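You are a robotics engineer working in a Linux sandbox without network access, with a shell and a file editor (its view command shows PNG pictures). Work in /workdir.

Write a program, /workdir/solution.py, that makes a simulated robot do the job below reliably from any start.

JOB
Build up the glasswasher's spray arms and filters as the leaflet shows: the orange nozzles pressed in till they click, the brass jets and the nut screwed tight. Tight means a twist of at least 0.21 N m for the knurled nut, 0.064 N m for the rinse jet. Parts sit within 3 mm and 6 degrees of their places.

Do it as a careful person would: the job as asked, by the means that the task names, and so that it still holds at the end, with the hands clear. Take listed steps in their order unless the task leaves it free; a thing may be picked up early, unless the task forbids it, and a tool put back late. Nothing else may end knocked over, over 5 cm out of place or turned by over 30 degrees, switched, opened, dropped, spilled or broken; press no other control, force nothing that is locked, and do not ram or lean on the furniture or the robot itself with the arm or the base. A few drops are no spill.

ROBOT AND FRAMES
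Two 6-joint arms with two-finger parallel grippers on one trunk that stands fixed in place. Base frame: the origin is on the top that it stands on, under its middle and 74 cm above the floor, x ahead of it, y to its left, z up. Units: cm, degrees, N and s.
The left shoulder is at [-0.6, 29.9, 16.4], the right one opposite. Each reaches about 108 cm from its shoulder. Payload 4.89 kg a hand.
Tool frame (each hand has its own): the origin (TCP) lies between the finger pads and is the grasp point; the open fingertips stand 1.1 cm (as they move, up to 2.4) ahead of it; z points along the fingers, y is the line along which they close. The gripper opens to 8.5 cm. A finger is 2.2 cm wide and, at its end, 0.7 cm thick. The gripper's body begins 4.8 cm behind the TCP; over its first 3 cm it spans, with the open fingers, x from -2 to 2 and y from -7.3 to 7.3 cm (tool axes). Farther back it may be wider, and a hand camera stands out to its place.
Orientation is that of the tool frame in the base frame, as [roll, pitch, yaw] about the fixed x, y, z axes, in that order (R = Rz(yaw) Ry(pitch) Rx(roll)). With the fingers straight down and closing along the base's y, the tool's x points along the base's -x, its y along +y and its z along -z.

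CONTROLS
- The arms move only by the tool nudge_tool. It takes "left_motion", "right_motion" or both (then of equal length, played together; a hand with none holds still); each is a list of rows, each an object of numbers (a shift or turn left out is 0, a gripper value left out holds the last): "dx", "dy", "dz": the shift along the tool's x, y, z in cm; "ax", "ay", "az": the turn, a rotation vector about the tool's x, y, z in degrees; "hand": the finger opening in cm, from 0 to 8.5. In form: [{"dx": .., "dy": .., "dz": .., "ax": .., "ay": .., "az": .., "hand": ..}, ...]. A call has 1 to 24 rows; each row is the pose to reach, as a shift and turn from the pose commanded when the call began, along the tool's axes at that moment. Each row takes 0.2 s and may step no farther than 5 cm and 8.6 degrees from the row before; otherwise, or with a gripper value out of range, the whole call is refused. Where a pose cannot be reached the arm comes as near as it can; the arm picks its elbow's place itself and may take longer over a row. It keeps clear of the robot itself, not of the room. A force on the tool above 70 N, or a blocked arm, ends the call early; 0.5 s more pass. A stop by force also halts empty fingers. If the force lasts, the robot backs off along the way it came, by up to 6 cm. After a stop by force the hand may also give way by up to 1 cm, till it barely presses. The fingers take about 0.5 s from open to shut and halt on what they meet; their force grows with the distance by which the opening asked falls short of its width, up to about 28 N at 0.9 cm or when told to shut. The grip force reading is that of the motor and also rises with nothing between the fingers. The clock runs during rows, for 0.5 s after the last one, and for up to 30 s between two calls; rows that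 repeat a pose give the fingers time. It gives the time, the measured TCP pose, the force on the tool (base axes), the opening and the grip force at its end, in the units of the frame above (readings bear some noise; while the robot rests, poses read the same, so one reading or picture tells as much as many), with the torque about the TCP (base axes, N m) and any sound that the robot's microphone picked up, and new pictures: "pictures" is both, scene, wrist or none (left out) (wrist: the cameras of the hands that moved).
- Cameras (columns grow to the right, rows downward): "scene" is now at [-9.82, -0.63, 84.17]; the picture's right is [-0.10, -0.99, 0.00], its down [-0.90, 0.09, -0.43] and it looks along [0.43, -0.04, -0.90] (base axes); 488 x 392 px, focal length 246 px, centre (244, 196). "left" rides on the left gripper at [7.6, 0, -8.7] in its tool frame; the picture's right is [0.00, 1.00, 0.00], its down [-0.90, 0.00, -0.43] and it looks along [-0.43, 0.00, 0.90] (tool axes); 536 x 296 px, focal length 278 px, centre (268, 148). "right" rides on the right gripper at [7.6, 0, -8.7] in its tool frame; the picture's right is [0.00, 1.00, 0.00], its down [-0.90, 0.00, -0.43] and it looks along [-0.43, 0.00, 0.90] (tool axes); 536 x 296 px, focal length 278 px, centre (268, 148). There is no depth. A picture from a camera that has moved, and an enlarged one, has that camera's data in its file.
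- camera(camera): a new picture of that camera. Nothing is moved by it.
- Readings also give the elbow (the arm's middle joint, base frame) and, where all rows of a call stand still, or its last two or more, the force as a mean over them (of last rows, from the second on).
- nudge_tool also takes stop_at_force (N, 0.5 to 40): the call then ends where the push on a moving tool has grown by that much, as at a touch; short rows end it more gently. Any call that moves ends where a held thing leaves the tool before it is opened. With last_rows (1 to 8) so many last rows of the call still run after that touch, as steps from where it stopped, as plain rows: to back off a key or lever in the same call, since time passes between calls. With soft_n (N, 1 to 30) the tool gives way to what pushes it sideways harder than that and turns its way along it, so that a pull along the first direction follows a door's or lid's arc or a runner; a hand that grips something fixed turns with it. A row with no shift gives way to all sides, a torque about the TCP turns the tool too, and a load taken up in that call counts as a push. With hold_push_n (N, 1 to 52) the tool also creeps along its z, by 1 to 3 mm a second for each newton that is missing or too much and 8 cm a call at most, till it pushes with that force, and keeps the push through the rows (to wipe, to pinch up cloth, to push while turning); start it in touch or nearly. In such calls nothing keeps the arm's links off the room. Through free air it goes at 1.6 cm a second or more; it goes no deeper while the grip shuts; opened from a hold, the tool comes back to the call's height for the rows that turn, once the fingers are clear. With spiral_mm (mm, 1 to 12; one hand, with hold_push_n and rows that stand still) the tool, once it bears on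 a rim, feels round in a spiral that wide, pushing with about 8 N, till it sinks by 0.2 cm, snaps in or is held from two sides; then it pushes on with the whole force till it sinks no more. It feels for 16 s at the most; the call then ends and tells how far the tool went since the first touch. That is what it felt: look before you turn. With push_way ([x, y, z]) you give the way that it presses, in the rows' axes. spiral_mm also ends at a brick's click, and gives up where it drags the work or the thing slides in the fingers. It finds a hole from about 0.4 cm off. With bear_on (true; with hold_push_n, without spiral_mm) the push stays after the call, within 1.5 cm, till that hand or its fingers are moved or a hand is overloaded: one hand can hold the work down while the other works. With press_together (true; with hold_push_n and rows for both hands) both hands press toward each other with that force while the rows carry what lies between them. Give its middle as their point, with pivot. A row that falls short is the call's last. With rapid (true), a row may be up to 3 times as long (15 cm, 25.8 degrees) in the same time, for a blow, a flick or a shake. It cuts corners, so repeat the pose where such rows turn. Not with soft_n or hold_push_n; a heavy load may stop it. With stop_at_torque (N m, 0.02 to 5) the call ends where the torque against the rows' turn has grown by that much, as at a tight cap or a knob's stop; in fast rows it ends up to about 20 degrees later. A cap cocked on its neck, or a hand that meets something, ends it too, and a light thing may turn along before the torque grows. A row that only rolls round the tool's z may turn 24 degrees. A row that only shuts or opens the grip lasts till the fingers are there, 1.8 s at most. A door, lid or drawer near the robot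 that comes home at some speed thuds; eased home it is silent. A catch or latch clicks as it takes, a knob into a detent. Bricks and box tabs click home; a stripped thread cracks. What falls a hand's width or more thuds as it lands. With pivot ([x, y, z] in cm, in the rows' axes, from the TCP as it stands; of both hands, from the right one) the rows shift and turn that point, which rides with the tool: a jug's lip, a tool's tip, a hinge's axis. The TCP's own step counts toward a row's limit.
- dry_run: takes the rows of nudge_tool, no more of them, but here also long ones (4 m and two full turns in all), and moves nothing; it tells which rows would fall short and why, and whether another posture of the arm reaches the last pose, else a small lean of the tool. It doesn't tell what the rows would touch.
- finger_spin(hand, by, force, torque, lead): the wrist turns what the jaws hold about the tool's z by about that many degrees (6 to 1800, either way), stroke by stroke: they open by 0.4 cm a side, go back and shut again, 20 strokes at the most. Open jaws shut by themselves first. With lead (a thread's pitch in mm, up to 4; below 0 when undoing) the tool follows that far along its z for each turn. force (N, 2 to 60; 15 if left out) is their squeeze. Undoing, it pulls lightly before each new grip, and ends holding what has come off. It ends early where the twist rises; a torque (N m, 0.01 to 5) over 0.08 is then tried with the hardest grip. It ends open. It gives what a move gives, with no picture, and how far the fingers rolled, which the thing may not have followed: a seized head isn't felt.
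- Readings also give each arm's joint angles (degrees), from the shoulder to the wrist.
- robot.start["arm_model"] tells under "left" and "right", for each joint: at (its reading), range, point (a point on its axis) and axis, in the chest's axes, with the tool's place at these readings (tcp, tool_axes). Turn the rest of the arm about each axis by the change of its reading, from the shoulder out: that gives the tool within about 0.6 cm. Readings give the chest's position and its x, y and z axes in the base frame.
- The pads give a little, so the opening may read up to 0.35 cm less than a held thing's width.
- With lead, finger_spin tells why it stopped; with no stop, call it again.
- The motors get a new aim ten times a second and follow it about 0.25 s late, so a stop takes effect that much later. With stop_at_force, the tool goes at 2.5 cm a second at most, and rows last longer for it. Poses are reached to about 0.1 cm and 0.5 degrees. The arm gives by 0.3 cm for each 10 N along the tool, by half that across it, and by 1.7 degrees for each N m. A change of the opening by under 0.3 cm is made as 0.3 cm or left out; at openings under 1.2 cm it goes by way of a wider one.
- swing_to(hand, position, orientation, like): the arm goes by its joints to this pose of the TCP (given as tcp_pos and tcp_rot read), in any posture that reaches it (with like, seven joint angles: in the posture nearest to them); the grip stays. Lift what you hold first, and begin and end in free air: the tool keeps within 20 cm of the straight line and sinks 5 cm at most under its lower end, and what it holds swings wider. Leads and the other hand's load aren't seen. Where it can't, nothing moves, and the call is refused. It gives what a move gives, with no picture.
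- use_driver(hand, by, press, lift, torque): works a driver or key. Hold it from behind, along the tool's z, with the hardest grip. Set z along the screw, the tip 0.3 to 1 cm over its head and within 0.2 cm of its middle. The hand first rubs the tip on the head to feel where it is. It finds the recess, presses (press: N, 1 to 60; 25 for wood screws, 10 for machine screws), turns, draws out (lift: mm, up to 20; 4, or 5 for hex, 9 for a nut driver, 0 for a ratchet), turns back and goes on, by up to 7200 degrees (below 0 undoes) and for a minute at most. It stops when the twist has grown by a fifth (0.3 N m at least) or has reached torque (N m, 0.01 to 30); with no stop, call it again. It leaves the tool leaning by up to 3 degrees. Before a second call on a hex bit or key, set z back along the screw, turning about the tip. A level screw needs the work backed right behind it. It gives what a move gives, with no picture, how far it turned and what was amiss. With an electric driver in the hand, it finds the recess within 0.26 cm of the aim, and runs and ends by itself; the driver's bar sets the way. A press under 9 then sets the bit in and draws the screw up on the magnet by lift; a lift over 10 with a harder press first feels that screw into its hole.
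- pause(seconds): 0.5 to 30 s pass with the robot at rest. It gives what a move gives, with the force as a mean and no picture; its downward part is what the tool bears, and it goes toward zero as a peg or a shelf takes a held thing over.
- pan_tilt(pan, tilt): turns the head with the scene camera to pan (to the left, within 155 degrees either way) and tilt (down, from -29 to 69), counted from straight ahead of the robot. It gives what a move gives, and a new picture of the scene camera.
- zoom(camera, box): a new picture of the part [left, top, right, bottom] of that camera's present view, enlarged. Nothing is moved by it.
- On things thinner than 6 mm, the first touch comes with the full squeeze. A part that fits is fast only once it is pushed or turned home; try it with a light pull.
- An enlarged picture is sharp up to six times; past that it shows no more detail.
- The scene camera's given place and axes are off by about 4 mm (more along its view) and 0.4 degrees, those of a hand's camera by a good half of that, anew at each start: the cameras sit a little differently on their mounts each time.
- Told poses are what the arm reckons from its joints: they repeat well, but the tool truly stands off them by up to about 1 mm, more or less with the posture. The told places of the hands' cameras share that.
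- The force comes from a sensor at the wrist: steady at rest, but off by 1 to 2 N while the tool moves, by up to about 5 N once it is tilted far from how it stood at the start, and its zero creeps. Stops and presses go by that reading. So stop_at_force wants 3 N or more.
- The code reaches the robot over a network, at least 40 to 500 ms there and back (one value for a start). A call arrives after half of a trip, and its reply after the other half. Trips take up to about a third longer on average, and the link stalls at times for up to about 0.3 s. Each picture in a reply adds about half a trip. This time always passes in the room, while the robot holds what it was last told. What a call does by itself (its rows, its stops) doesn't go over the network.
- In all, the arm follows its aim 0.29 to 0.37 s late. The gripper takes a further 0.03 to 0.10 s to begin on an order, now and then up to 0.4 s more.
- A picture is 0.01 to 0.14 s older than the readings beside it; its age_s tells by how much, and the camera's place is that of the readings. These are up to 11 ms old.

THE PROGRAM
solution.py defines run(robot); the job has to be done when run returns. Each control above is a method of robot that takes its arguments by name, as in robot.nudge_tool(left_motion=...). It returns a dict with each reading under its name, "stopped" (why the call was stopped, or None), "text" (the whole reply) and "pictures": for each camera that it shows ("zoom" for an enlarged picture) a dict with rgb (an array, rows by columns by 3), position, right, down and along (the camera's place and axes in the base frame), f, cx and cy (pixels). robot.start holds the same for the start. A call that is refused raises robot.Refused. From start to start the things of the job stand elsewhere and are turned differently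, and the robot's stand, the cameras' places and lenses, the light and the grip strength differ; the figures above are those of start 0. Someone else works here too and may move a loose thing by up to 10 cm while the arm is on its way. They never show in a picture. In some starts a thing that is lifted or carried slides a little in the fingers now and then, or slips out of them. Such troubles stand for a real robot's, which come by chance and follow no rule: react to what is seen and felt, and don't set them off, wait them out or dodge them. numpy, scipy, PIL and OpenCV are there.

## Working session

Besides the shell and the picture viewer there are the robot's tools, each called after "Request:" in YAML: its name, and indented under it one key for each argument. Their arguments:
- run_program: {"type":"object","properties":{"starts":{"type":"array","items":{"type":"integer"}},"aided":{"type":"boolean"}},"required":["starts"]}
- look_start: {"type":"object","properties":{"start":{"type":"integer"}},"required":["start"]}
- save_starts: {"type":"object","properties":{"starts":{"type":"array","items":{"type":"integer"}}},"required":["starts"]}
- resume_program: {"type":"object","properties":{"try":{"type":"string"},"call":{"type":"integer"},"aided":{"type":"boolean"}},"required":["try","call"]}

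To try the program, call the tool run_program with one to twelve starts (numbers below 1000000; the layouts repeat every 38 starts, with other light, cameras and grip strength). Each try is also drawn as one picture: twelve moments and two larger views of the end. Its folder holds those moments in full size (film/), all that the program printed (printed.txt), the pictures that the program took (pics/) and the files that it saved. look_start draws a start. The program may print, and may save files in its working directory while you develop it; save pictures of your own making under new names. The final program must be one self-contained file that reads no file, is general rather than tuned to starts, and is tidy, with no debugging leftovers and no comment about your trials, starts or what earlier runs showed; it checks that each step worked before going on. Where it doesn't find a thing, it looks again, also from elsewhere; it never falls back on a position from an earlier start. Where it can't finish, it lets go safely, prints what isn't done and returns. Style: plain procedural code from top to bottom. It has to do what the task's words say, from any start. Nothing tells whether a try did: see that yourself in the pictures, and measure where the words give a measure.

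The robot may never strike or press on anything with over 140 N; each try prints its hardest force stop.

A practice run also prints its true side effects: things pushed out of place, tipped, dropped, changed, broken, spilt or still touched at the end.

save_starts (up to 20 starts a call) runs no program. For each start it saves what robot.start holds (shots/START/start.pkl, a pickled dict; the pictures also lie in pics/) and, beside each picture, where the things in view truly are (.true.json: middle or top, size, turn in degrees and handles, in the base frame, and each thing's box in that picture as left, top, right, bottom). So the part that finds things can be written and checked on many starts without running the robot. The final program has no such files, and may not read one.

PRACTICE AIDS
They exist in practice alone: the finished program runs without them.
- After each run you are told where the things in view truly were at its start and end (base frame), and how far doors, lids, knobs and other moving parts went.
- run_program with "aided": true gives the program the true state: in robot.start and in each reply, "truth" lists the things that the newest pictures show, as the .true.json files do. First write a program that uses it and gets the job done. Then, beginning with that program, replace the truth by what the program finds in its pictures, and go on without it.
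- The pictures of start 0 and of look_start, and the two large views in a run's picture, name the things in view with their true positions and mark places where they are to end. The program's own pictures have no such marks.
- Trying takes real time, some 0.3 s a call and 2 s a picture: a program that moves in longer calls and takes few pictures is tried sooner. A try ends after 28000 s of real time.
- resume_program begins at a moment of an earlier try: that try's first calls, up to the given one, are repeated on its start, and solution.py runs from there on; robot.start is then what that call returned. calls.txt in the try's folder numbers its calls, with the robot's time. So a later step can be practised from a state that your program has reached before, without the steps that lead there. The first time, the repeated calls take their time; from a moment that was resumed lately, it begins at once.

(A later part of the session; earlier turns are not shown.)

```bash
cd /workdir && sed -n 378,570p solution.py; sed -n 1958,2240p solution.py
```

```text
class Setback(Exception):
    """A step did not go as planned and has to be tried afresh."""


def note(reply):
    READ.update(reply)
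    HEARD.extend(re.findall(r"heard:.*(snap|click)", reply.get("text", "")))
    return reply


def opening_now(hand):
    return float(np.clip(READ[hand + "_gripper_width"], 0, 8.5))


def grips_something(hand):
    return opening_now(hand) > ASKED[hand] + 0.35


def resync(hand):
    """Take the measured pose for the commanded one, after a call that left it unknown."""
    AIM[hand], AIM_WEIGHT[hand] = tool_now(hand), 1


def send(robot, hand, poses, opening=None, **options):
    """One call of the arm through these poses."""
    start, back = AIM[hand], inverse(AIM[hand])
    rows = [dict(zip(("dx", "dy", "dz", "ax", "ay", "az"), map(float, to_twist(back @ pose)))) for pose in poses]
    if opening is not None:
        ASKED[hand] = rows[0]["hand"] = float(np.clip(opening, 0, 8.5))
    reply = note(robot.nudge_tool(**{hand + "_motion": rows}, **options))
    AIM[hand] = poses[-1]
    if reply["stopped"] and "stop_at_force" in options:
        way = (poses[-1] - start)[:3, 3]
        AIM[hand] = shift(*way * ((tool_now(hand) - start)[:3, 3] @ way) / (way @ way + 1e-9)) @ start
    elif reply["stopped"] or "hold_push_n" in options or "out of reach" in reply.get("text", ""):
        resync(hand)
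    if hand in HELD and not grips_something(hand):
        raise Setback("the %s slipped from the fingers" % PARTS[HELD[hand][0]])
    return reply


def line(start, end, step=4.0):
    twist = to_twist(inverse(start) @ end)
    count = int(max(length(twist[:3]) / step, length(twist[3:]) / 7.0)) + 1
    return [start @ from_twist(twist * (i + 1) / count) for i in range(count)]


def follow(robot, hand, poses):
    """Move through free air; the readings, averaged over moves, keep the commanded pose known."""
    poses = poses + poses[-1:]
    for first in range(0, len(poses), 22):
        reply = send(robot, hand, poses[first:first + 22])
        if reply["stopped"]:
            raise Setback("a move was stopped: %s" % reply["stopped"])
    error = to_twist(inverse(AIM[hand]) @ tool_now(hand))
    if length(error[:3]) > 0.25 or length(error[3:]) > 1:
        return resync(hand)
    AIM_WEIGHT[hand] = min(AIM_WEIGHT[hand] + 1, 6)
    AIM[hand] = AIM[hand] @ from_twist(error / AIM_WEIGHT[hand])


def slide(robot, hand, goal, step=4.0):
    follow(robot, hand, line(AIM[hand], goal, step))


def feel_toward(robot, hand, goal, force, step):
    """Move slowly toward a pose; tells whether a push of that force ended the move."""
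    poses = line(AIM[hand], goal, step) + [goal]
    return any(send(robot, hand, poses[first:first + 24], stop_at_force=force)["stopped"]
               for first in range(0, len(poses), 24))


def line_up(robot, hand, goal, tip):
    """Bring a point of the tool to where it is at the goal: the arm moves in steps of 1 mm, a lean does the rest."""
    for _ in range(3):
        actual = tool_now(hand)
        miss = (carry(goal, tip) - carry(actual, tip)) * (1, 1, 0)
        if length(miss) < 0.025:
            break
        lever = carry(actual, tip) - actual[:3, 3]
        lean = np.clip(np.degrees(np.cross(lever, miss) / (lever @ lever)), -1.2, 1.2)
        pose = from_twist(np.r_[0, 0, 0, lean]) @ AIM[hand]
        pose[:3, 3] = np.r_[np.clip(actual[:2, 3], goal[:2, 3] - 0.06, goal[:2, 3] + 0.06), goal[2, 3]]
        send(robot, hand, [pose] * 3)


def joint_path(hand, start, end, fineness=1):
    count = int(np.abs(end - start).max() / 7.0) + 1
    while True:
        poses = [arm_frames(hand, q)[3] for q in np.linspace(start, end, count + 1)]
        worst = max(max(length(a[:3, 3] - b[:3, 3]) / 4.5,
                        np.degrees(np.arccos(min(1, (np.sum(a[:3, :3] * b[:3, :3]) - 1) / 2))) / 7.8)
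                    for a, b in zip(poses, poses[1:]))
        if worst <= 1:
            return np.linspace(start, end, count * fineness + 1)[1:]
        count = int(count * worst) + 1


def carried_balls(hand, opening):
    balls = hand_balls(opening)
    if hand in HELD:
        name, in_hand = HELD[hand]
        balls = np.r_[balls, moved_balls(in_hand, part_balls(WORLD[name]["kind"]))]
    return balls


def room_test(hand, goal):
    """A test of the poses on a way to these joint angles; near a cramped end it asks for less room."""
    balls, pack = carried_balls(hand, opening_now(hand)), obstacles(hand, idle=joints_now(OTHER[hand]))
    ends = [arm_frames(hand, q)[3] for q in (joints_now(hand), goal)]
    gaps = [clearance(hand, tool, balls, pack, q) for tool, q in zip(ends, (joints_now(hand), goal))]

    def has_room(tool, q=None):
        wanted = min(1.5, *(gap - 0.2 + 0.15 * length((tool - end)[:3, 3]) for gap, end in zip(gaps, ends)))
        return clearance(hand, tool, balls, pack, q) >= wanted

    return has_room


def route(hand, goal):
    """Legs between joint angles that lead to the goal, as direct as there is room for."""
    has_room, ends = room_test(hand, goal), [joints_now(hand), goal]
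    tools = [arm_frames(hand, q)[3] for q in ends]
    lowest = min(tool[2, 3] for tool in tools)
    for attempt in range(400):
        height = lowest + (3 * attempt if attempt < 9 else RANDOM.uniform(0, 32))
        stray = 0 if attempt < 9 else min(8.0, attempt / 10)
        ways = [shift(*RANDOM.normal(0, stray, 2), max(0, height - tool[2, 3])) @ tool for tool in tools]
        ways = [joints_for(hand, way) if length(way[:3, 3] - tool[:3, 3]) > 0.1 else q
                for way, tool, q in zip(ways, tools, ends)]
        if attempt >= 9 and attempt % 2:
            across = (tools[0][1, 3] + tools[1][1, 3]) / 2 + RANDOM.uniform(-30, 30)
            middle = shift(RANDOM.uniform(18, 42), across, max(height, 18))
            ways.insert(1, joints_for(hand, middle @ downward(RANDOM.uniform(-180, 180))))
        ways = ends[:1] + [q for q in ways if q is not None] + ends[1:]
        legs = [(a, b) for a, b in zip(ways, ways[1:]) if np.abs(a - b).max() > 0]
        if all(has_room(arm_frames(hand, q)[3], q)
               for a, b in legs for q in RANDOM.permutation(joint_path(hand, a, b, 3))):
            return legs
    raise Setback("no free way for the %s arm" % hand)


def low_ways(hand, goal):
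    """Ways to carry a part to these joint angles, straight or in an arc, and as low as there is room for."""
    balls, pack = carried_balls(hand, opening_now(hand)), obstacles(hand, idle=joints_now(OTHER[hand]))
    has_room, start = room_test(hand, goal), joints_now(hand)
    tools = [arm_frames(hand, q)[3] for q in (start, *joint_path(hand, start, goal, 2))]
    points = np.array([(tool @ HELD[hand][1])[:3, 3] for tool in tools])
    shares = np.linspace(0, 1, len(tools))[:, None]
    for bulge in ((0, 0, 0), (-7, 0, 0), (7, 0, 0), (0, -7, 0), (0, 7, 0)):
        track = (points[0] + shares * (points[-1] - points[0]) + np.sin(np.pi * shares) * bulge) * (1, 1, 0)
        level = [shift(*offset) @ tool for offset, tool in zip(track - points, tools)]
        heights = [next((z for z in range(3, 28) if clearance(hand, shift(z=z) @ tool, balls, pack) > 2.2), 28)
                   for tool in level]
        heights = ndimage.grey_closing(ndimage.maximum_filter1d(heights, 3), 9)
        stops = [tools[0]] + [shift(z=z) @ tool for z, tool in zip(heights, level)] + [tools[-1]]
        poses = [pose for a, b in zip(stops, stops[1:]) for pose in line(a, b, 2.0)]
        if all(map(has_room, poses)):
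            yield poses


def swing_poses(hand, goal):
    """The poses on a way to these joint angles; a part is carried slowly and low, so that it can't fall far."""
    poses = [arm_frames(hand, q)[3] for a, b in route(hand, goal) for q in joint_path(hand, a, b, 1 + (hand in HELD))]
    ways = [poses, *low_ways(hand, goal)] if hand in HELD else [poses]
    return min(ways, key=lambda way: sum(carry(pose, (0, 0, 2.4))[2] ** 2 for pose in way))


def swing(robot, hand, goal):
    poses = swing_poses(hand, goal)
    follow(robot, hand, line(AIM[hand], poses[0]) + poses[1:])
    if np.abs(joints_now(hand) - goal).max() > 8:
        raise Setback("the %s arm fell short" % hand)


def park(robot, hand):
    if np.abs(joints_now(hand) - PARKED[hand]).max() > 8:
        swing(robot, hand, PARKED[hand])


def travel(robot, hand, goal):
    park(robot, OTHER[hand])
    q = joints_for(hand, goal)
    if q is None:
        raise Setback("a pose is out of reach")
    swing(robot, hand, q)


def set_fingers(robot, hand, opening):
    send(robot, hand, [AIM[hand]] * 2, opening)


# ---------------------------------------------------------------- taking pictures
def come_over(robot, name, tips, width, sweep_=0):
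    """Bring the better placed hand over a point for its fingertips, with room to turn; gives the hand and its goal."""
    options = []
    for hand, yaw in itertools.product(SIDE, range(0, 360, 15 if "tubes" in SHAPES[PARTS[name]] else 180)):
        tool, pack = tips @ downward(yaw) @ shift(z=-fingertip(width)), obstacles(hand, without=[name])
        cost = awkwardness(hand, tool, width, 1.6, (), pack) + unrest(name) + length((tool - AIM[hand])[:3, 3]) / 50
        if cost < np.inf:
            turned = [tool @ turn("z", a) for a in np.linspace(-sweep_, sweep_, 9)]
            cost += sum(clearance(hand, pose, hand_balls(width + 1.6), pack) < 0.03 for pose in turned)
            options.append((cost, hand, tool))
    if not options:
        raise Setback("there is no room over the %s" % PARTS[name])
    _, hand, tool = min(options, key=lambda option: option[0])
    set_fingers(robot, hand, width + 1.6)
    travel(robot, hand, tool @ shift(z=-5))
    return hand, tool


def press_home(robot, name):
    """Press on a nozzle with shut fingertips till it snaps in or is felt to be home."""
    hand, tool = come_over(robot, name, seat_of(name) @ shift(z=SHAPES[PARTS[name]]["high"]), 0)
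    tool = shift(*(look_again(robot, hand, name) - WORLD[name]["pose"])[:2, 3]) @ tool
    set_fingers(robot, hand, 0)
    slide(robot, hand, shift(z=1.5) @ tool, 1.5)
    touched = feel_toward(robot, hand, shift(z=-0.6) @ tool, 4, 0.08)
    home = touched and (press_till_snap(robot, hand) or tool_now(hand)[2, 3] - tool[2, 3] < 0.15)
    slide(robot, hand, shift(z=5) @ tool, 1.0)
    if not home:
        raise Setback("a nozzle did not click in")
    SEATED[name] = shift()


def twist_held(robot, hand, twist):
    """Grip what lies between the fingers and turn it by degrees, up to a twist; gives the twist that it held."""
    start, width, rest = AIM[hand], opening_now(hand), READ[hand + "_wrist_torque"][2]
    set_fingers(robot, hand, 0)
    for degrees in np.arange(1.0, 24, 1.0):
        send(robot, hand, [start @ turn("z", degrees)] * 3)
        reached = READ[hand + "_wrist_torque"][2] - rest
        if reached >= twist:
            break
    set_fingers(robot, hand, width)
    return reached


def twist_about(hand, point):
    """The twist on a tool about the upright through a point."""
    lever = (tool_now(hand)[:3, 3] - point) / 100
    return READ[hand + "_wrist_torque"][2] + np.cross(lever, READ[hand + "_wrist_force"])[2]


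def screw_by_strokes(robot, name):
    """Screw a started part in with a slanting hand, and check its depth and that it is tight."""
    kind, width = PARTS[name], 2 * GRIPS[PARTS[name]][0]
    hand, tools = plan_stroke(name)
    set_fingers(robot, hand, width + 1.0)
    travel(robot, hand, tools[0] @ shift(z=-5))
    aside = shift(*(look_again(robot, hand, name) - WORLD[name]["pose"])[:2, 3])
    tools, axis = [aside @ tool for tool in tools], (aside @ seat_of(name))[:3, 3]
    close_on(robot, hand, tools[0], kind)
    advance = PITCH * 7 * (len(tools) - 1) / 360
    for _ in range(int(2 * PROUD[kind] / advance)):
        set_fingers(robot, hand, width - 0.4)
        if send(robot, hand, tools + tools[-1:] * 3)["stopped"]:
            break
        held = twist_about(hand, axis)
        set_fingers(robot, hand, width + 1.0)
        twist, height = held - twist_about(hand, axis), SEATED[name][2, 3]
        if twist >= THREADS[kind][1] and height < 0.5 * PROUD[kind]:
            print("%s: tight at %.2f N m" % (name, twist))
            SEATED[name] = shift()
            return slide(robot, hand, AIM[hand] @ shift(z=-5), 1.0)
        SEATED[name] = shift(z=max(0, height - advance * (twist < THREADS[kind][1])))
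        follow(robot, hand, tools[::-1])
    raise Setback("the %s did not come tight" % kind)


def screw_home(robot, name):
    """Screw a started part in till the twist rises, and check its depth and that it is tight."""
    if not room_to_roll(seat_of(name)):
        return screw_by_strokes(robot, name)
    kind, half_width, lowest = PARTS[name], GRIPS[PARTS[name]][0], GRIPS[PARTS[name]][3]
    hand, tool = come_over(robot, name, seat_of(name) @ shift(z=lowest), 2 * half_width, 100)
    tool = shift(*(look_again(robot, hand, name) - WORLD[name]["pose"])[:2, 3]) @ tool
    height = SEATED[name][2, 3]
    slide(robot, hand, shift(z=height + 2) @ tool, 1.5)
    if feel_toward(robot, hand, shift(z=height) @ tool, 5, 0.25):
        raise Setback("the fingers met something on the way to the %s" % kind)
    down = height == 0
    for _ in range(7):
        twist = twist_held(robot, hand, THREADS[kind][1]) if down else 0.0
        if twist >= THREADS[kind][1]:
            print("%s: tight at %.2f N m" % (name, twist))
            SEATED[name] = shift()
            return slide(robot, hand, AIM[hand] @ shift(z=-5), 1.0)
        turns = np.clip(height / PITCH + 1, 1, 5)
        reply = note(robot.finger_spin(hand=hand, by=float(360 * turns), lead=10 * PITCH, torque=THREADS[kind][0]))
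        resync(hand)
        height = AIM[hand][2, 3] - tool[2, 3]
        SEATED[name], down = shift(z=max(0, height)), reply["stopped"] and height < 0.6 * PROUD[kind]
        if height < 0:
            slide(robot, hand, shift(z=-height) @ AIM[hand])
    raise Setback("the %s did not come tight" % kind)


def straighten(robot, name):
    """Pinch an arm near its end, so that it turns within its play to where the leaflet shows it."""
    ends = [seat_of(name) @ shift(x, 0, 0.3) for x in (8.15, -8.15)]
    width = 2 * GRIPS[PARTS[name]][0]
    hand, tool = come_over(robot, name, max(ends, key=lambda end: (room_to_roll(end), -end[0, 3])), width)
    close_on(robot, hand, tool, PARTS[name])
    set_fingers(robot, hand, width + 1.6)
    slide(robot, hand, AIM[hand] @ shift(z=-5), 1.0)


# ---------------------------------------------------------------- the job

def height_in_place(name):
    """How far over its place a part sits, if it is in it; else None."""
    off = inverse(seat_of(name)) @ WORLD[name]["pose"]
    turned = "holes" in SHAPES[PARTS[name]] and abs(off[1, 0]) > 0.1
    if length(off[:2, 3]) < 0.4 and lean_of(off) < 5 and off[2, 3] < PROUD.get(PARTS[name], 0) + 0.25 and not turned:
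        return max(0.01, off[2, 3]) if PARTS[name] in PROUD else 0.0
    return None


def bring(robot, name):
    """Make one move that brings a part nearer to its place."""
    if name not in WORLD:
        search(robot, name)
    move = plan_move(name, True)
    locate(robot, name, move and move["hand"])
    if height_in_place(name) is not None:
        SEATED[name] = shift(z=height_in_place(name))
        return reseat()
    move = plan_move(name, True)
    if not move:
        return make_room(robot, name)
    pick_up(robot, name, move)
    (insert if move["final"] else set_down)(robot, move["hand"], move["goal"])


def fit_part(robot, name):
    for _ in range(6):
        if name not in SEATED:
            bring(robot, name)
    if name not in SEATED:
        raise Setback("the %s could not be brought to its place" % PARTS[name])
    if PARTS[name] in THREADS:
        screw_home(robot, name)
    elif SEATED[name][2, 3]:
        press_home(robot, name)
    reseat()
    DONE.add(name)


def free_hands(robot):
    """After a setback, set down what is still held and draw both hands back."""
    for hand in SIDE:
        if hand in HELD and not grips_something(hand):
            name, in_hand = HELD.pop(hand)
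            WORLD[name]["pose"] = AIM[hand] @ in_hand
            if not over_its_place(name, WORLD[name]["pose"], 2):
                del WORLD[name]
        if hand in HELD:
            name, in_hand = HELD[hand]
            lift_clear(robot, hand)
            pose = WORLD[name]["pose"]
            foot = np.r_[pose[:2, 3], carry(pose, part_balls(PARTS[name])[:, :3])[:, 2].min()]
            rest = shift(*-foot) @ pose if "tubes" in SHAPES[PARTS[name]] else np.eye(4)
            way = dict(grip=inverse(in_hand), width=opening_now(hand), rest=rest)
            goal = best_release(hand, name, way, free_spots(name), {one: obstacles(one) for one in SIDE})[1]
            set_down(robot, hand, pose if goal is None else goal)
        elif AIM[hand][2, 3] < 25:
            if grips_something(hand):
                set_fingers(robot, hand, opening_now(hand) + 0.7)
            back = AIM[hand] @ shift(z=-4)
            feel_toward(robot, hand, back if joints_for(hand, back) is not None else shift(z=4) @ AIM[hand], 15, 0.45)


def recover(robot, name):
    """Free the hands and find everything anew; a part last had near its place is first looked for there."""
    free_hands(robot)
    near = name in WORLD and name in PARTS and name not in SEATED and over_its_place(name, WORLD[name]["pose"], 2)
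    survey_again(robot)
    if near:
        elsewhere = WORLD.get(name)
        for height in (PROUD.get(PARTS[name], 0), SEATS[name][2]):
            WORLD[name] = dict(kind=PARTS[name], pose=seat_of(name) @ shift(z=height))
            if confirmed(robot, name):
                return
        if elsewhere:
            WORLD[name] = elsewhere


def persist(robot, name, step, *arguments):
    """Do a step, putting things in order and trying afresh after each setback; tells whether it was done."""
    upset, deadline = False, READ["clock"] + 2400
    for _ in range(12):
        try:
            if upset:
                recover(robot, name) if "plate" in WORLD and name != "plate" else free_hands(robot)
                upset = False
            step(robot, *arguments)
            return True
        except (Setback, robot.Refused, LookupError, ValueError) as setback:
            print("%s: %s" % (name, setback))
            TRIES[name], upset = TRIES.get(name, 0) + 1, True
        if READ["clock"] > deadline:
            break
    return False


def arms_askew(robot):
    """Measure the plate and both arms anew; gives the arms that stand turned from their places."""
    point = carry(WORLD["plate"]["pose"], (0, 0, 8))
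    views = list(look_round(robot, point, 14, 28))
    refit(views, "plate", point, [0.4, 0.4, 0, 0, 0, 0.5], 1.0)
    reseat()
    for arm in ARMS:
        refit(views, arm, point, [0.15, 0.15, 0.05, 0.5, 0.5, 1.5], 0.6)
    reseat()
    return [arm for arm in ARMS if abs(heading(SEATED[arm][:3, 0])) > 1.0]


def review(robot):
    """Look over the finished work: set the arms straight, and note which parts are not seen in their places."""
    for _ in range(3):
        askew = arms_askew(robot)
        if not askew:
            break
        for arm in askew:
            straighten(robot, arm)
    screw_home(robot, "knurled nut")
    unseen = [name for name in PARTS if name not in COVERED]
    for view in look_round(robot, carry(WORLD["plate"]["pose"], (0, 0, 8)), 14, 28):
        unseen = [name for name in unseen if not seen_in_place(robot, view["camera"], name)]
    for name in unseen:
        views = look_round(robot, place_of(WORLD[name]), 3, 22, name)
        if not any(seen_in_place(robot, view["camera"], name) for view in views):
            del SEATED[name]
            DONE.remove(name)


def begin(robot):
    note(robot.start)
    for hand in SIDE:
        FIRST[hand] = as_view(robot.start["pictures"][hand], hand)
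        AIM[hand], ASKED[hand] = tool_now(hand), opening_now(hand)


def raise_hands(robot):
    for hand in SIDE:
        slide(robot, hand, shift(z=max(0, 45 - AIM[hand][2, 3])) @ AIM[hand])


def finish(robot):
    free_hands(robot)
    for hand in SIDE:
        park(robot, hand)


COVERED = ("bearing ring", "spacer sleeve", "thrust washer")
ORDER = (["overflow pipe", "filter cup", "fine sieve", "bearing ring", "wash arm"]
         + ["wash nozzle %d" % i for i in range(1, 7)] + ["spacer sleeve", "rinse arm", "thrust washer", "knurled nut"]
         + ["rinse jet %d" % i for i in range(1, 5)])


def run(robot):
    begin(robot)
    surveyed, checked = persist(robot, "plate", raise_hands) and persist(robot, "plate", first_survey), False
    for _ in range(3 if surveyed else 0):
        for number, name in enumerate(ORDER):
            due = all(earlier in DONE or PARTS[earlier] == PARTS[name] for earlier in ORDER[:number])
            if due and name not in DONE and not persist(robot, name, fit_part, name):
                persist(robot, "plate", free_hands)
        checked = len(DONE) == len(ORDER) and persist(robot, "review", review)
        if not checked or len(DONE) == len(ORDER):
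            break
    persist(robot, "plate", finish)
    missing = [name for name in ORDER if name not in DONE] + ["the last check"] * (not checked)
    print("Clicks heard: %d" % len(HEARD))
    print("Not done: " + ", ".join(missing) if missing else "All parts are in their places.")
```

```bash
cd /workdir && awk 'NR>=1034' runs/063_start239/calls.txt | cut -c1-170 | awk '{printf "%s %s %s | ", $1,$2,$4} NR%6==0{print ""}'; echo; grep -n finger_spin runs/063_start239/calls.txt
```

```text
1034 2818.4 finger_spin | 1035 2819.5 nudge_tool | 1036 2820.8 nudge_tool | 1037 2822.1 nudge_tool | 1038 2823.4 nudge_tool | 1039 2825.5 nudge_tool | 
1040 2830.6 nudge_tool | 1041 2835.7 nudge_tool | 1042 2835.8 zoom | 1043 2840.2 nudge_tool | 1044 2840.2 zoom | 1045 2849.2 nudge_tool | 
1046 2851.7 nudge_tool | 1047 2853.0 nudge_tool | 1048 2856.1 nudge_tool | 1049 2857.4 nudge_tool | 1050 2858.7 nudge_tool | 1051 2860.6 nudge_tool | 
1052 2866.1 nudge_tool | 1053 2867.2 nudge_tool | 1054 2867.2 zoom | 1055 2871.6 nudge_tool | 1056 2871.7 zoom | 1057 2879.8 nudge_tool | 
1058 2882.4 nudge_tool | 1059 2883.7 nudge_tool | 1060 2886.8 nudge_tool | 1061 2888.1 nudge_tool | 1062 2889.4 nudge_tool | 1063 2891.3 nudge_tool | 
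1064 2896.8 nudge_tool | 1065 2897.8 nudge_tool | 1066 2897.9 zoom | 1067 2902.3 nudge_tool | 1068 2902.4 zoom | 1069 2911.0 nudge_tool | 
1070 2913.5 nudge_tool | 1071 2914.8 nudge_tool | 1072 2917.9 nudge_tool | 1073 2919.2 nudge_tool | 1074 2920.5 nudge_tool | 1075 2922.4 nudge_tool | 
1076 2924.2 nudge_tool | 1077 2926.7 nudge_tool | 1078 2926.8 zoom | 1079 2928.3 nudge_tool | 1080 2930.9 nudge_tool | 1081 2932.2 nudge_tool | 
1082 2933.5 nudge_tool | 1083 2935.2 nudge_tool | 1084 2937.1 nudge_tool | 1085 2941.3 nudge_tool | 1086 2941.4 zoom | 1087 2941.5 zoom | 
1088 2941.7 zoom | 1089 2942.5 zoom | 1090 2943.2 zoom | 1091 2944.5 zoom | 1092 2945.5 zoom | 1093 2946.2 zoom | 
1094 2946.5 zoom | 1095 2946.7 zoom | 1096 2947.0 zoom | 1097 2947.1 zoom | 1098 2947.4 zoom | 1099 2948.0 zoom | 
1100 2948.6 zoom | 1101 2949.2 zoom | 1102 2949.8 zoom | 1103 2954.3 nudge_tool | 1104 2954.4 zoom | 1105 2954.5 zoom | 
1106 2955.2 zoom | 1107 2955.4 zoom | 1108 2955.6 zoom | 1109 2959.6 nudge_tool | 1110 2959.7 zoom | 1111 2959.8 zoom | 
1112 2965.8 nudge_tool | 1113 2968.5 nudge_tool | 1114 2968.6 zoom | 1115 2968.7 zoom | 1116 2971.6 nudge_tool | 1117 2976.7 nudge_tool | 

717:717 1749.3 s finger_spin
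718:718 1813.0 s finger_spin
719:719 1850.6 s finger_spin
756:756 1975.2 s finger_spin
758:758 1996.3 s finger_spin
823:823 2198.5 s finger_spin
824:824 2220.9 s finger_spin
951:951 2538.6 s finger_spin
953:953 2562.9 s finger_spin
1034:1034 2818.4 s finger_spin
```

```bash
cd /workdir && awk 'NR>=822 && NR<=952' runs/063_start239/calls.txt | awk '{printf "%s %s %s | ", $1,$2,$4} NR%6==0{print ""}'; echo; ls runs/063_start239/pics | tail -130 | head -80 | tr '\n' ' '; sed -n 1776,1945p solution.py; sed -n 1631,1735p solution.py
```

```text
822 2137.0 nudge_tool | 823 2198.5 finger_spin | 824 2220.9 finger_spin | 825 2222.2 nudge_tool | 826 2223.4 nudge_tool | 827 2224.8 nudge_tool | 
828 2226.1 nudge_tool | 829 2228.2 nudge_tool | 830 2234.7 nudge_tool | 831 2234.7 zoom | 832 2238.7 nudge_tool | 833 2238.8 zoom | 
834 2247.8 nudge_tool | 835 2253.1 nudge_tool | 836 2257.2 nudge_tool | 837 2257.2 zoom | 838 2258.7 nudge_tool | 839 2261.8 nudge_tool | 
840 2263.1 nudge_tool | 841 2264.4 nudge_tool | 842 2266.4 nudge_tool | 843 2267.3 nudge_tool | 844 2269.1 nudge_tool | 845 2270.0 nudge_tool | 
846 2272.4 nudge_tool | 847 2273.4 nudge_tool | 848 2275.0 nudge_tool | 849 2276.0 nudge_tool | 850 2277.7 nudge_tool | 851 2278.7 nudge_tool | 
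852 2280.3 nudge_tool | 853 2281.3 nudge_tool | 854 2283.1 nudge_tool | 855 2284.0 nudge_tool | 856 2285.7 nudge_tool | 857 2286.7 nudge_tool | 
858 2288.2 nudge_tool | 859 2289.2 nudge_tool | 860 2292.8 nudge_tool | 861 2293.9 nudge_tool | 862 2297.0 nudge_tool | 863 2299.5 nudge_tool | 
864 2300.8 nudge_tool | 865 2303.9 nudge_tool | 866 2308.3 nudge_tool | 867 2309.3 pan_tilt | 868 2309.4 zoom | 869 2309.7 zoom | 
870 2309.9 zoom | 871 2310.0 zoom | 872 2310.2 zoom | 873 2310.3 zoom | 874 2310.5 zoom | 875 2310.7 zoom | 
876 2310.8 zoom | 877 2311.0 zoom | 878 2311.2 zoom | 879 2311.3 zoom | 880 2320.1 nudge_tool | 881 2320.2 zoom | 
882 2322.9 nudge_tool | 883 2323.0 zoom | 884 2335.0 nudge_tool | 885 2337.1 nudge_tool | 886 2337.2 zoom | 887 2338.6 nudge_tool | 
888 2341.7 nudge_tool | 889 2343.0 nudge_tool | 890 2345.3 nudge_tool | 891 2351.3 nudge_tool | 892 2355.4 nudge_tool | 893 2356.5 nudge_tool | 
894 2359.6 nudge_tool | 895 2363.5 nudge_tool | 896 2364.8 nudge_tool | 897 2367.7 nudge_tool | 898 2372.7 nudge_tool | 899 2372.7 zoom | 
900 2376.7 nudge_tool | 901 2376.8 zoom | 902 2380.1 nudge_tool | 903 2382.4 nudge_tool | 904 2382.4 zoom | 905 2383.9 nudge_tool | 
906 2386.8 nudge_tool | 907 2388.1 nudge_tool | 908 2390.4 nudge_tool | 909 2396.2 nudge_tool | 910 2399.9 nudge_tool | 911 2400.0 zoom | 
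912 2401.2 nudge_tool | 913 2404.3 nudge_tool | 914 2407.8 nudge_tool | 915 2409.1 nudge_tool | 916 2412.0 nudge_tool | 917 2418.0 nudge_tool | 
918 2419.5 nudge_tool | 919 2424.6 nudge_tool | 920 2425.5 nudge_tool | 921 2425.6 zoom | 922 2430.2 nudge_tool | 923 2430.2 zoom | 
924 2433.6 nudge_tool | 925 2435.9 nudge_tool | 926 2435.9 zoom | 927 2437.4 nudge_tool | 928 2440.5 nudge_tool | 929 2441.8 nudge_tool | 
930 2444.1 nudge_tool | 931 2450.4 nudge_tool | 932 2453.1 nudge_tool | 933 2453.2 zoom | 934 2453.4 zoom | 935 2454.5 zoom | 
936 2456.2 nudge_tool | 937 2457.5 nudge_tool | 938 2459.0 nudge_tool | 939 2460.3 nudge_tool | 940 2461.6 nudge_tool | 941 2464.0 nudge_tool | 
942 2465.4 nudge_tool | 943 2466.7 nudge_tool | 944 2469.6 nudge_tool | 945 2469.7 zoom | 946 2471.7 nudge_tool | 947 2473.6 nudge_tool | 
948 2473.6 zoom | 949 2475.1 nudge_tool | 950 2477.8 nudge_tool | 951 2538.6 finger_spin | 952 2539.7 nudge_tool | 
703_zoom.json 703_zoom.png 704_zoom.json 704_zoom.png 705_zoom.json 705_zoom.png 715_zoom.json 715_zoom.png 718_zoom.json 718_zoom.png 720_zoom.json 720_zoom.png 723_zoom.json 723_zoom.png 730_zoom.json 730_zoom.png 731_zoom.json 731_zoom.png 732_zoom.json 732_zoom.png 741_zoom.json 741_zoom.png 744_zoom.json 744_zoom.png 746_zoom.json 746_zoom.png 749_zoom.json 749_zoom.png 755_zoom.json 755_zoom.png 756_zoom.json 756_zoom.png 757_zoom.json 757_zoom.png 767_zoom.json 767_zoom.png 770_zoom.json 770_zoom.png 785_zoom.json 785_zoom.png 787_zoom.json 787_zoom.png 791_zoom.json 791_zoom.png 798_zoom.json 798_zoom.png 799_zoom.json 799_zoom.png 800_zoom.json 800_zoom.png 808_zoom.json 808_zoom.png 812_zoom.json 812_zoom.png 830_zoom.json 830_zoom.png 832_zoom.json 832_zoom.png 837_zoom.json 837_zoom.png 846_zoom.json 846_zoom.png 854_zoom.json 854_zoom.png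 856_zoom.json 856_zoom.png 859_zoom.json 859_zoom.png 865_zoom.json 865_zoom.png 866_zoom.json 866_zoom.png 867_zoom.json 867_zoom.png 878_zoom.json 878_zoom.png 881_zoom.json 881_zoom.png 893_zoom.json 893_zoom.png def close_on(robot, hand, tool, kind):
    """Feel the last bit of the way to a grip, and shut the fingers."""
    slide(robot, hand, tool @ shift(z=-2.5), 1.5)
    if feel_toward(robot, hand, tool, 5, 0.25) or length((tool_now(hand) - tool)[:3, 3]) > 0.35:
        BUMPED.append(tool)
        raise Setback("the fingers did not get round the %s" % kind)
    set_fingers(robot, hand, 0)
    if not grips_something(hand):
        BUMPED.append(tool)
        raise Setback("the fingers missed the %s" % kind)


def lift_clear(robot, hand):
    """Raise the held part straight up, off the spindle or out of a recess if it is there."""
    name, in_hand = HELD[hand]
    pose, rise = tool_now(hand) @ in_hand, 3.0
    if over_its_place(name, pose, 2.5):
        rise = max(rise, SEATS[name][3] + 2 - (pose - seat_of(name))[2, 3])
    if feel_toward(robot, hand, shift(z=rise) @ AIM[hand], 18, 0.45):
        let_go(robot, hand)
        raise Setback("the %s is held fast" % PARTS[name])


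def pick_up(robot, name, move):
    hand = move["hand"]
    set_fingers(robot, hand, move["width"] + move["spare"])
    travel(robot, hand, move["pose"] @ move["grip"] @ shift(z=-5))
    WORLD[name]["pose"] = look_again(robot, hand, name) @ inverse(WORLD[name]["pose"]) @ move["pose"]
    close_on(robot, hand, WORLD[name]["pose"] @ move["grip"], PARTS[name])
    HELD[hand] = name, inverse(move["grip"])
    if move["out"].any():
        feel_toward(robot, hand, shift(*move["out"]) @ AIM[hand], 10, 0.2)
    lift_clear(robot, hand)


def let_go(robot, hand):
    name, in_hand = HELD.pop(hand)
    WORLD[name]["pose"] = tool_now(hand) @ in_hand
    set_fingers(robot, hand, opening_now(hand) + 0.7)
    slide(robot, hand, AIM[hand] @ shift(z=-5), 0.5)


def set_down(robot, hand, goal):
    travel(robot, hand, shift(z=3) @ goal @ inverse(HELD[hand][1]))
    planned = goal @ inverse(HELD[hand][1])
    if lean_of(goal) < 1:
        check_hold(robot, hand)
    tool = goal @ inverse(HELD[hand][1])
    if angle(tool[:3, 2], planned[:3, 2]) > 12:
        tool = planned
    slide(robot, hand, shift(z=2.5) @ tool, 0.8)
    if not feel_toward(robot, hand, shift(z=0.5) @ tool, 4, 0.2):
        feel_toward(robot, hand, shift(z=-0.5) @ tool, 3, 0.06)
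    let_go(robot, hand)


def make_room(robot, name):
    """Move the nearest loose part that can be gripped away from one that can't."""
    point = place_of(WORLD[name])
    gaps = {other: distances(point[None], packed(solids_of([other])))[0]
            for other in PARTS if other in WORLD and other != name and other not in SEATED}
    for other in sorted(gaps, key=lambda one: gaps[one] + 2 * unrest(name)):
        if gaps[other] < 9:
            locate(robot, other)
            move = plan_move(other, False)
            if move:
                pick_up(robot, other, move)
                return set_down(robot, move["hand"], move["goal"])
    raise Setback("there is no room to grip the %s" % PARTS[name])


# ---------------------------------------------------------------- putting a part in its place

def beside(hand, name, tool):
    """A free pose near one over a part's place, from which the camera sees that place past the fingers."""
    balls, pack = carried_balls(hand, opening_now(hand)), obstacles(hand)
    level = turn("z", heading(tool[:3, 1]) - 90)
    offsets = [(2.5, y, 2.5) for y in (4.5, -4.5)] * ("holes" in SHAPES[PARTS[name]])
    offsets = offsets or [(size_of(PARTS[name]) / 2 + 0.5, y, z) for z in (2.5, 4, 6) for y in (0, 2, -2)]
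    options = [shift(*carry(level, offset)) @ tool for offset in offsets]
    return max(options, key=lambda pose: min(1.0, clearance(hand, pose, balls, pack)) + unrest(name) / 4)


def touch_down(robot, hand, name, tool, force):
    """Lower a held part till the push has grown by a force; gives how far it then is over its place."""
    rim = SEATS[name][2]
    for low, step in ((rim + 0.3, 0.2), (rim - 0.6, 0.06), (0.3, 0.25), (-0.8, 0.06)):
        drop = AIM[hand][2, 3] - tool[2, 3] - low
        if drop > 0.15 and feel_toward(robot, hand, shift(z=-drop) @ AIM[hand], force, step):
            break
    return tool_now(hand)[2, 3] - tool[2, 3]


def drop_in(robot, hand, name, tool):
    """Lower a loosely fitting part into its place, feeling round where it sticks; tells whether it got there."""
    height, felt_round = np.inf, False
    for _ in range(8):
        before, height = height, touch_down(robot, hand, name, tool, 6)
        if height < 0.25:
            return height > -0.6
        if before - height < 0.1:
            if felt_round:
                break
            felt_round = True
            send(robot, hand, [AIM[hand]] * 2, hold_push_n=8, spiral_mm=3, push_way=(-AIM[hand][2, :3]).tolist())
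    return False


def work_in(robot, hand, name, tool):
    """Work a nozzle into its hole with small turns, and only then press it hard; tells whether it went in."""
    start, in_hand, snaps, rest = AIM[hand], HELD[hand][1], len(HEARD), READ[hand + "_wrist_force"][2]
    inside = 0.6 - 0.035 * abs(SEATS[name][1][0, 3])  # the arm rocks, the more the farther out it is pressed
    for depth in np.arange(0.3, 2.6, 0.15):
        turns = [in_hand @ turn("z", degrees) @ inverse(in_hand) for degrees in (6, 12, 6, 0, -6, -12, -6, 0, 0, 0)]
        send(robot, hand, [shift(z=-depth) @ start @ one for one in turns])
        height, push = tool_now(hand)[2, 3] - tool[2, 3], READ[hand + "_wrist_force"][2] - rest
        if len(HEARD) > snaps or push > (24 if height < inside else 7):
            break
    slide(robot, hand, shift(z=0.1) @ tool_now(hand))
    return len(HEARD) > snaps or -0.3 < height < inside


def start_thread(robot, hand, name, tool):
    """Set a screwed part on its thread, if need be with a turn back and forth; a light pull tells whether it took."""
    in_hand = HELD[hand][1]
    for wiggle in ((), (0, 6, 12, 18, 12, 6, 0, -6, -12, -18, -18)):
        height = touch_down(robot, hand, name, tool, 3)
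        if height > PROUD[PARTS[name]] + 0.25:
            break
        if wiggle:
            send(robot, hand, [shift(z=-0.13) @ AIM[hand] @ in_hand @ turn("z", a) @ inverse(in_hand) for a in wiggle])
        stopped = feel_toward(robot, hand, shift(z=0.6) @ AIM[hand], 4, 0.06)
        if stopped and tool_now(hand)[2, 3] - tool[2, 3] < height + 0.25:
            return True
    return False


def insert(robot, hand, goal):
    """Bring the held part into its place; a nozzle is pressed in and a thread is started before it is let go."""
    name, snaps = HELD[hand][0], len(HEARD)
    kind, free, spin = PARTS[name], SEATS[name][3], inverse(seat_of(name)) @ goal
    put_in = start_thread if kind in THREADS else work_in if kind in PROUD else drop_in
    for attempt in range(6):
        travel(robot, hand, beside(hand, name, shift(z=free) @ seat_of(name) @ spin @ inverse(HELD[hand][1])))
        if not check_hold(robot, hand):
            raise Setback("the %s is askew in the fingers" % kind)
        check_seat(robot, hand, name)
        aside = carry(turn("z", 137 * attempt), (0.04 * min(attempt, 3), 0, 0))
        tool = shift(*aside) @ seat_of(name) @ spin @ inverse(HELD[hand][1])
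        if clearance(hand, shift(z=0.3) @ tool, hand_balls(opening_now(hand)), obstacles(hand)) < -0.1:
            raise Setback("the %s has slid too far in the fingers" % kind)
        slide(robot, hand, shift(z=free + 2) @ tool, 1.5)
        slide(robot, hand, shift(z=free + 0.8) @ tool, 1.0)
        send(robot, hand, line(AIM[hand], shift(z=free + 0.3) @ tool, 0.2) + [shift(z=free + 0.3) @ tool])
        if kind in PROUD:
            line_up(robot, hand, AIM[hand], carry(HELD[hand][1], (0, 0, SHAPES[kind]["low"])))
        if put_in(robot, hand, name, tool):
            break
        lift_clear(robot, hand)
    else:
        raise Setback("the %s won't go in" % kind)
    SEATED[name] = shift(z=0 if kind == "wash nozzle" and len(HEARD) > snaps else PROUD.get(kind, 0))
    let_go(robot, hand)
    reseat()
    if not seen_in_place(robot, hand, name):
        del SEATED[name]
        raise Setback("the %s is not seen in its place" % kind)


def press_till_snap(robot, hand):
def survey_again(robot):
    """Find the plate and the loose parts anew, but for one just measured; hidden ones are taken to have stayed."""
    view = overview(robot)
    SURVEYS[1:] = [view]
    pose, match = best_fit([view], "plate", WORLD["plate"]["pose"], [0.4, 0.4, 0, 0, 0, 1], 1.0, solids_of(SEATED))
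    if match < 0.5:
        find_plate(view)
    elif length(pose[:3, 3] - WORLD["plate"]["pose"][:3, 3]) > 0.3:
        WORLD["plate"]["pose"] = pose
    reseat()
    loose = [name for name in PARTS if name not in SEATED and not WORLD.get(name, {}).pop("measured", False)]
    before = [WORLD[name] for name in loose if name in WORLD]
    before = [thing for thing in before if credit(view, thing["kind"], place_of(thing)[None])[0]]
    view["expected"] = KDTree(np.vstack([changes(view, SURVEYS[0]), *map(place_of, before)])[:, :2])
    if loose:
        assign(view, loose)
    for thing in before:
        missing = [name for name in loose if name not in WORLD and PARTS[name] == thing["kind"]]
        if missing and all(length(place_of(thing) - place_of(WORLD[name])) > 1.3 for name in PARTS if name in WORLD):
            WORLD[missing[0]] = thing


def search(robot, name):
    """Take a known part of the same kind, or else look for it in odd poses, and then with the hands' cameras."""
    for other in PARTS:
        if PARTS[other] == PARTS[name] and other in WORLD and other not in SEATED:
            WORLD[name] = WORLD.pop(other)
            return
    REFUTED.clear()
    for pose in hunches(SURVEYS[-1], name)[:6]:
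        WORLD[name] = dict(kind=PARTS[name], pose=pose)
        if confirmed(robot, name):
            return
    across = np.arange(*search_area()[1], 15) + 6
    points = np.array([(x, y, floor_at((x, y, 0))) for x in range(-2, 59, 14) for y in across], float)
    for point in sorted(points, key=lambda one: length(one - WORLD["plate"]["pose"][:3, 3])):
        try:
            views = list(look_round(robot, point, 11, 27))
        except Setback:
            continue
        for view in views:
            assign(view, [name], (point, 11))
            if name in WORLD and confirmed(robot, name):
                return
    raise Setback("the %s is nowhere to be seen" % PARTS[name])


def confirmed(robot, name):
    """Whether a close look finds a part where it is taken to be; if not, that place is forgotten."""
    try:
        locate(robot, name)
    except Setback:
        del WORLD[name]
    return name in WORLD


def locate(robot, name, hand=None):
    """Measure a loose part from two sides, if possible with this hand."""
    kind, point = PARTS[name], place_of(WORLD[name])
    views = list(look_round(robot, point, size_of(kind) + 1.2, 18 + size_of(kind) / 2, name, hand))
    if not views:
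        raise Setback("there is no room to look at the %s" % kind)
    pose, match = measure(views, name)
    if not over_its_place(name, pose, 0.5):
        match *= elbow_room(kind, pose, [other for other in (*SEATED, *ARMS) if other in WORLD and other != name])
    WORLD[name]["measured"] = match > 0.7
    if match < (0.55 if kind in HUES else 0.65):
        REFUTED.append((kind, point))
        raise Setback("the %s is not where it was" % kind)
    WORLD[name]["pose"] = pose
    for other in set(PARTS) & set(WORLD) - {name, *SEATED}:
        if PARTS[other] == kind and length(place_of(WORLD[other]) - place_of(WORLD[name])) < 1.1:
            del WORLD[other]


def look_again(robot, hand, name):
    """A part's pose as the hand sees it from where it is, unless something stands before it."""
    thing = WORLD[name]
    kind, pose, point = thing["kind"], thing["pose"], place_of(thing)
    thing["measured"] = False
    view, blockers = close_up(robot, hand, point, size_of(kind) + 0.8), neighbours(name, point)
    if len(seen_edges(view, kind, pose, blockers)[0]) < 0.45 * len(seen_edges(view, kind, pose)[0]):
        return pose
    spread = on_the_level(pose, 0.2, 1.0 if "holes" in SHAPES[kind] else 3.0)
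    pose, match = best_fit([view], kind, pose, spread + np.r_[[0.02] * 3, 0.3, 0.3, 0], 0.5, blockers)
    if match < 0.5:
        raise Setback("the %s has moved" % kind)
    return pose


def check_hold(robot, hand):
    """Measure how the held part sits in the fingers; tells whether it was plainly seen."""
    name, in_hand = HELD[hand]
    kind, pose = PARTS[name], tool_now(hand) @ in_hand
    view = close_up(robot, hand, carry(pose, middle_of(kind)), min(size_of(kind), 6.0) + 0.8)
    for slack in (1, 2.5):
        spread = [0.3 * slack, 0.12, 0.2 * slack, 1, 5 * slack, 0.5 * ("holes" in SHAPES[kind])]
        seen, match = best_fit([view], kind, pose, spread, 0.7 * slack)
        if match > 0.55:
            HELD[hand] = name, inverse(tool_now(hand)) @ seen
            return True
    return False


def refit(views, name, point, spread, reach):
```

```bash
cd /workdir && cat tmp/seq.py | head -40; python tmp/seq.py 063_start239 2230 2440
```

```text
__name__='x'
import sys; A=sys.argv[1:]; sys.argv=sys.argv[:1]
exec(open('tmp/h.py').read())
run,t0,t1=A[0],float(A[1]),float(A[2])
T,fs=zooms(run); ims=[]
for t,f in zip(T,fs):
    if t0<=t<=t1:
        j=json.load(open(f))
        if j['position'][2]<70:
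            im=np.array(Image.open(f[:-5]+'.png').convert('RGB')); im=(255*(im/255)**.75).astype('u1'); im=cv2.resize(im,None,fx=.5,fy=.5,interpolation=cv2.INTER_AREA); cv2.putText(im,'%.0f'%t,(4,14),0,.5,(255,255,0),1); ims.append(im)
print(len(ims)); sheet(ims[:48],6)
13
```

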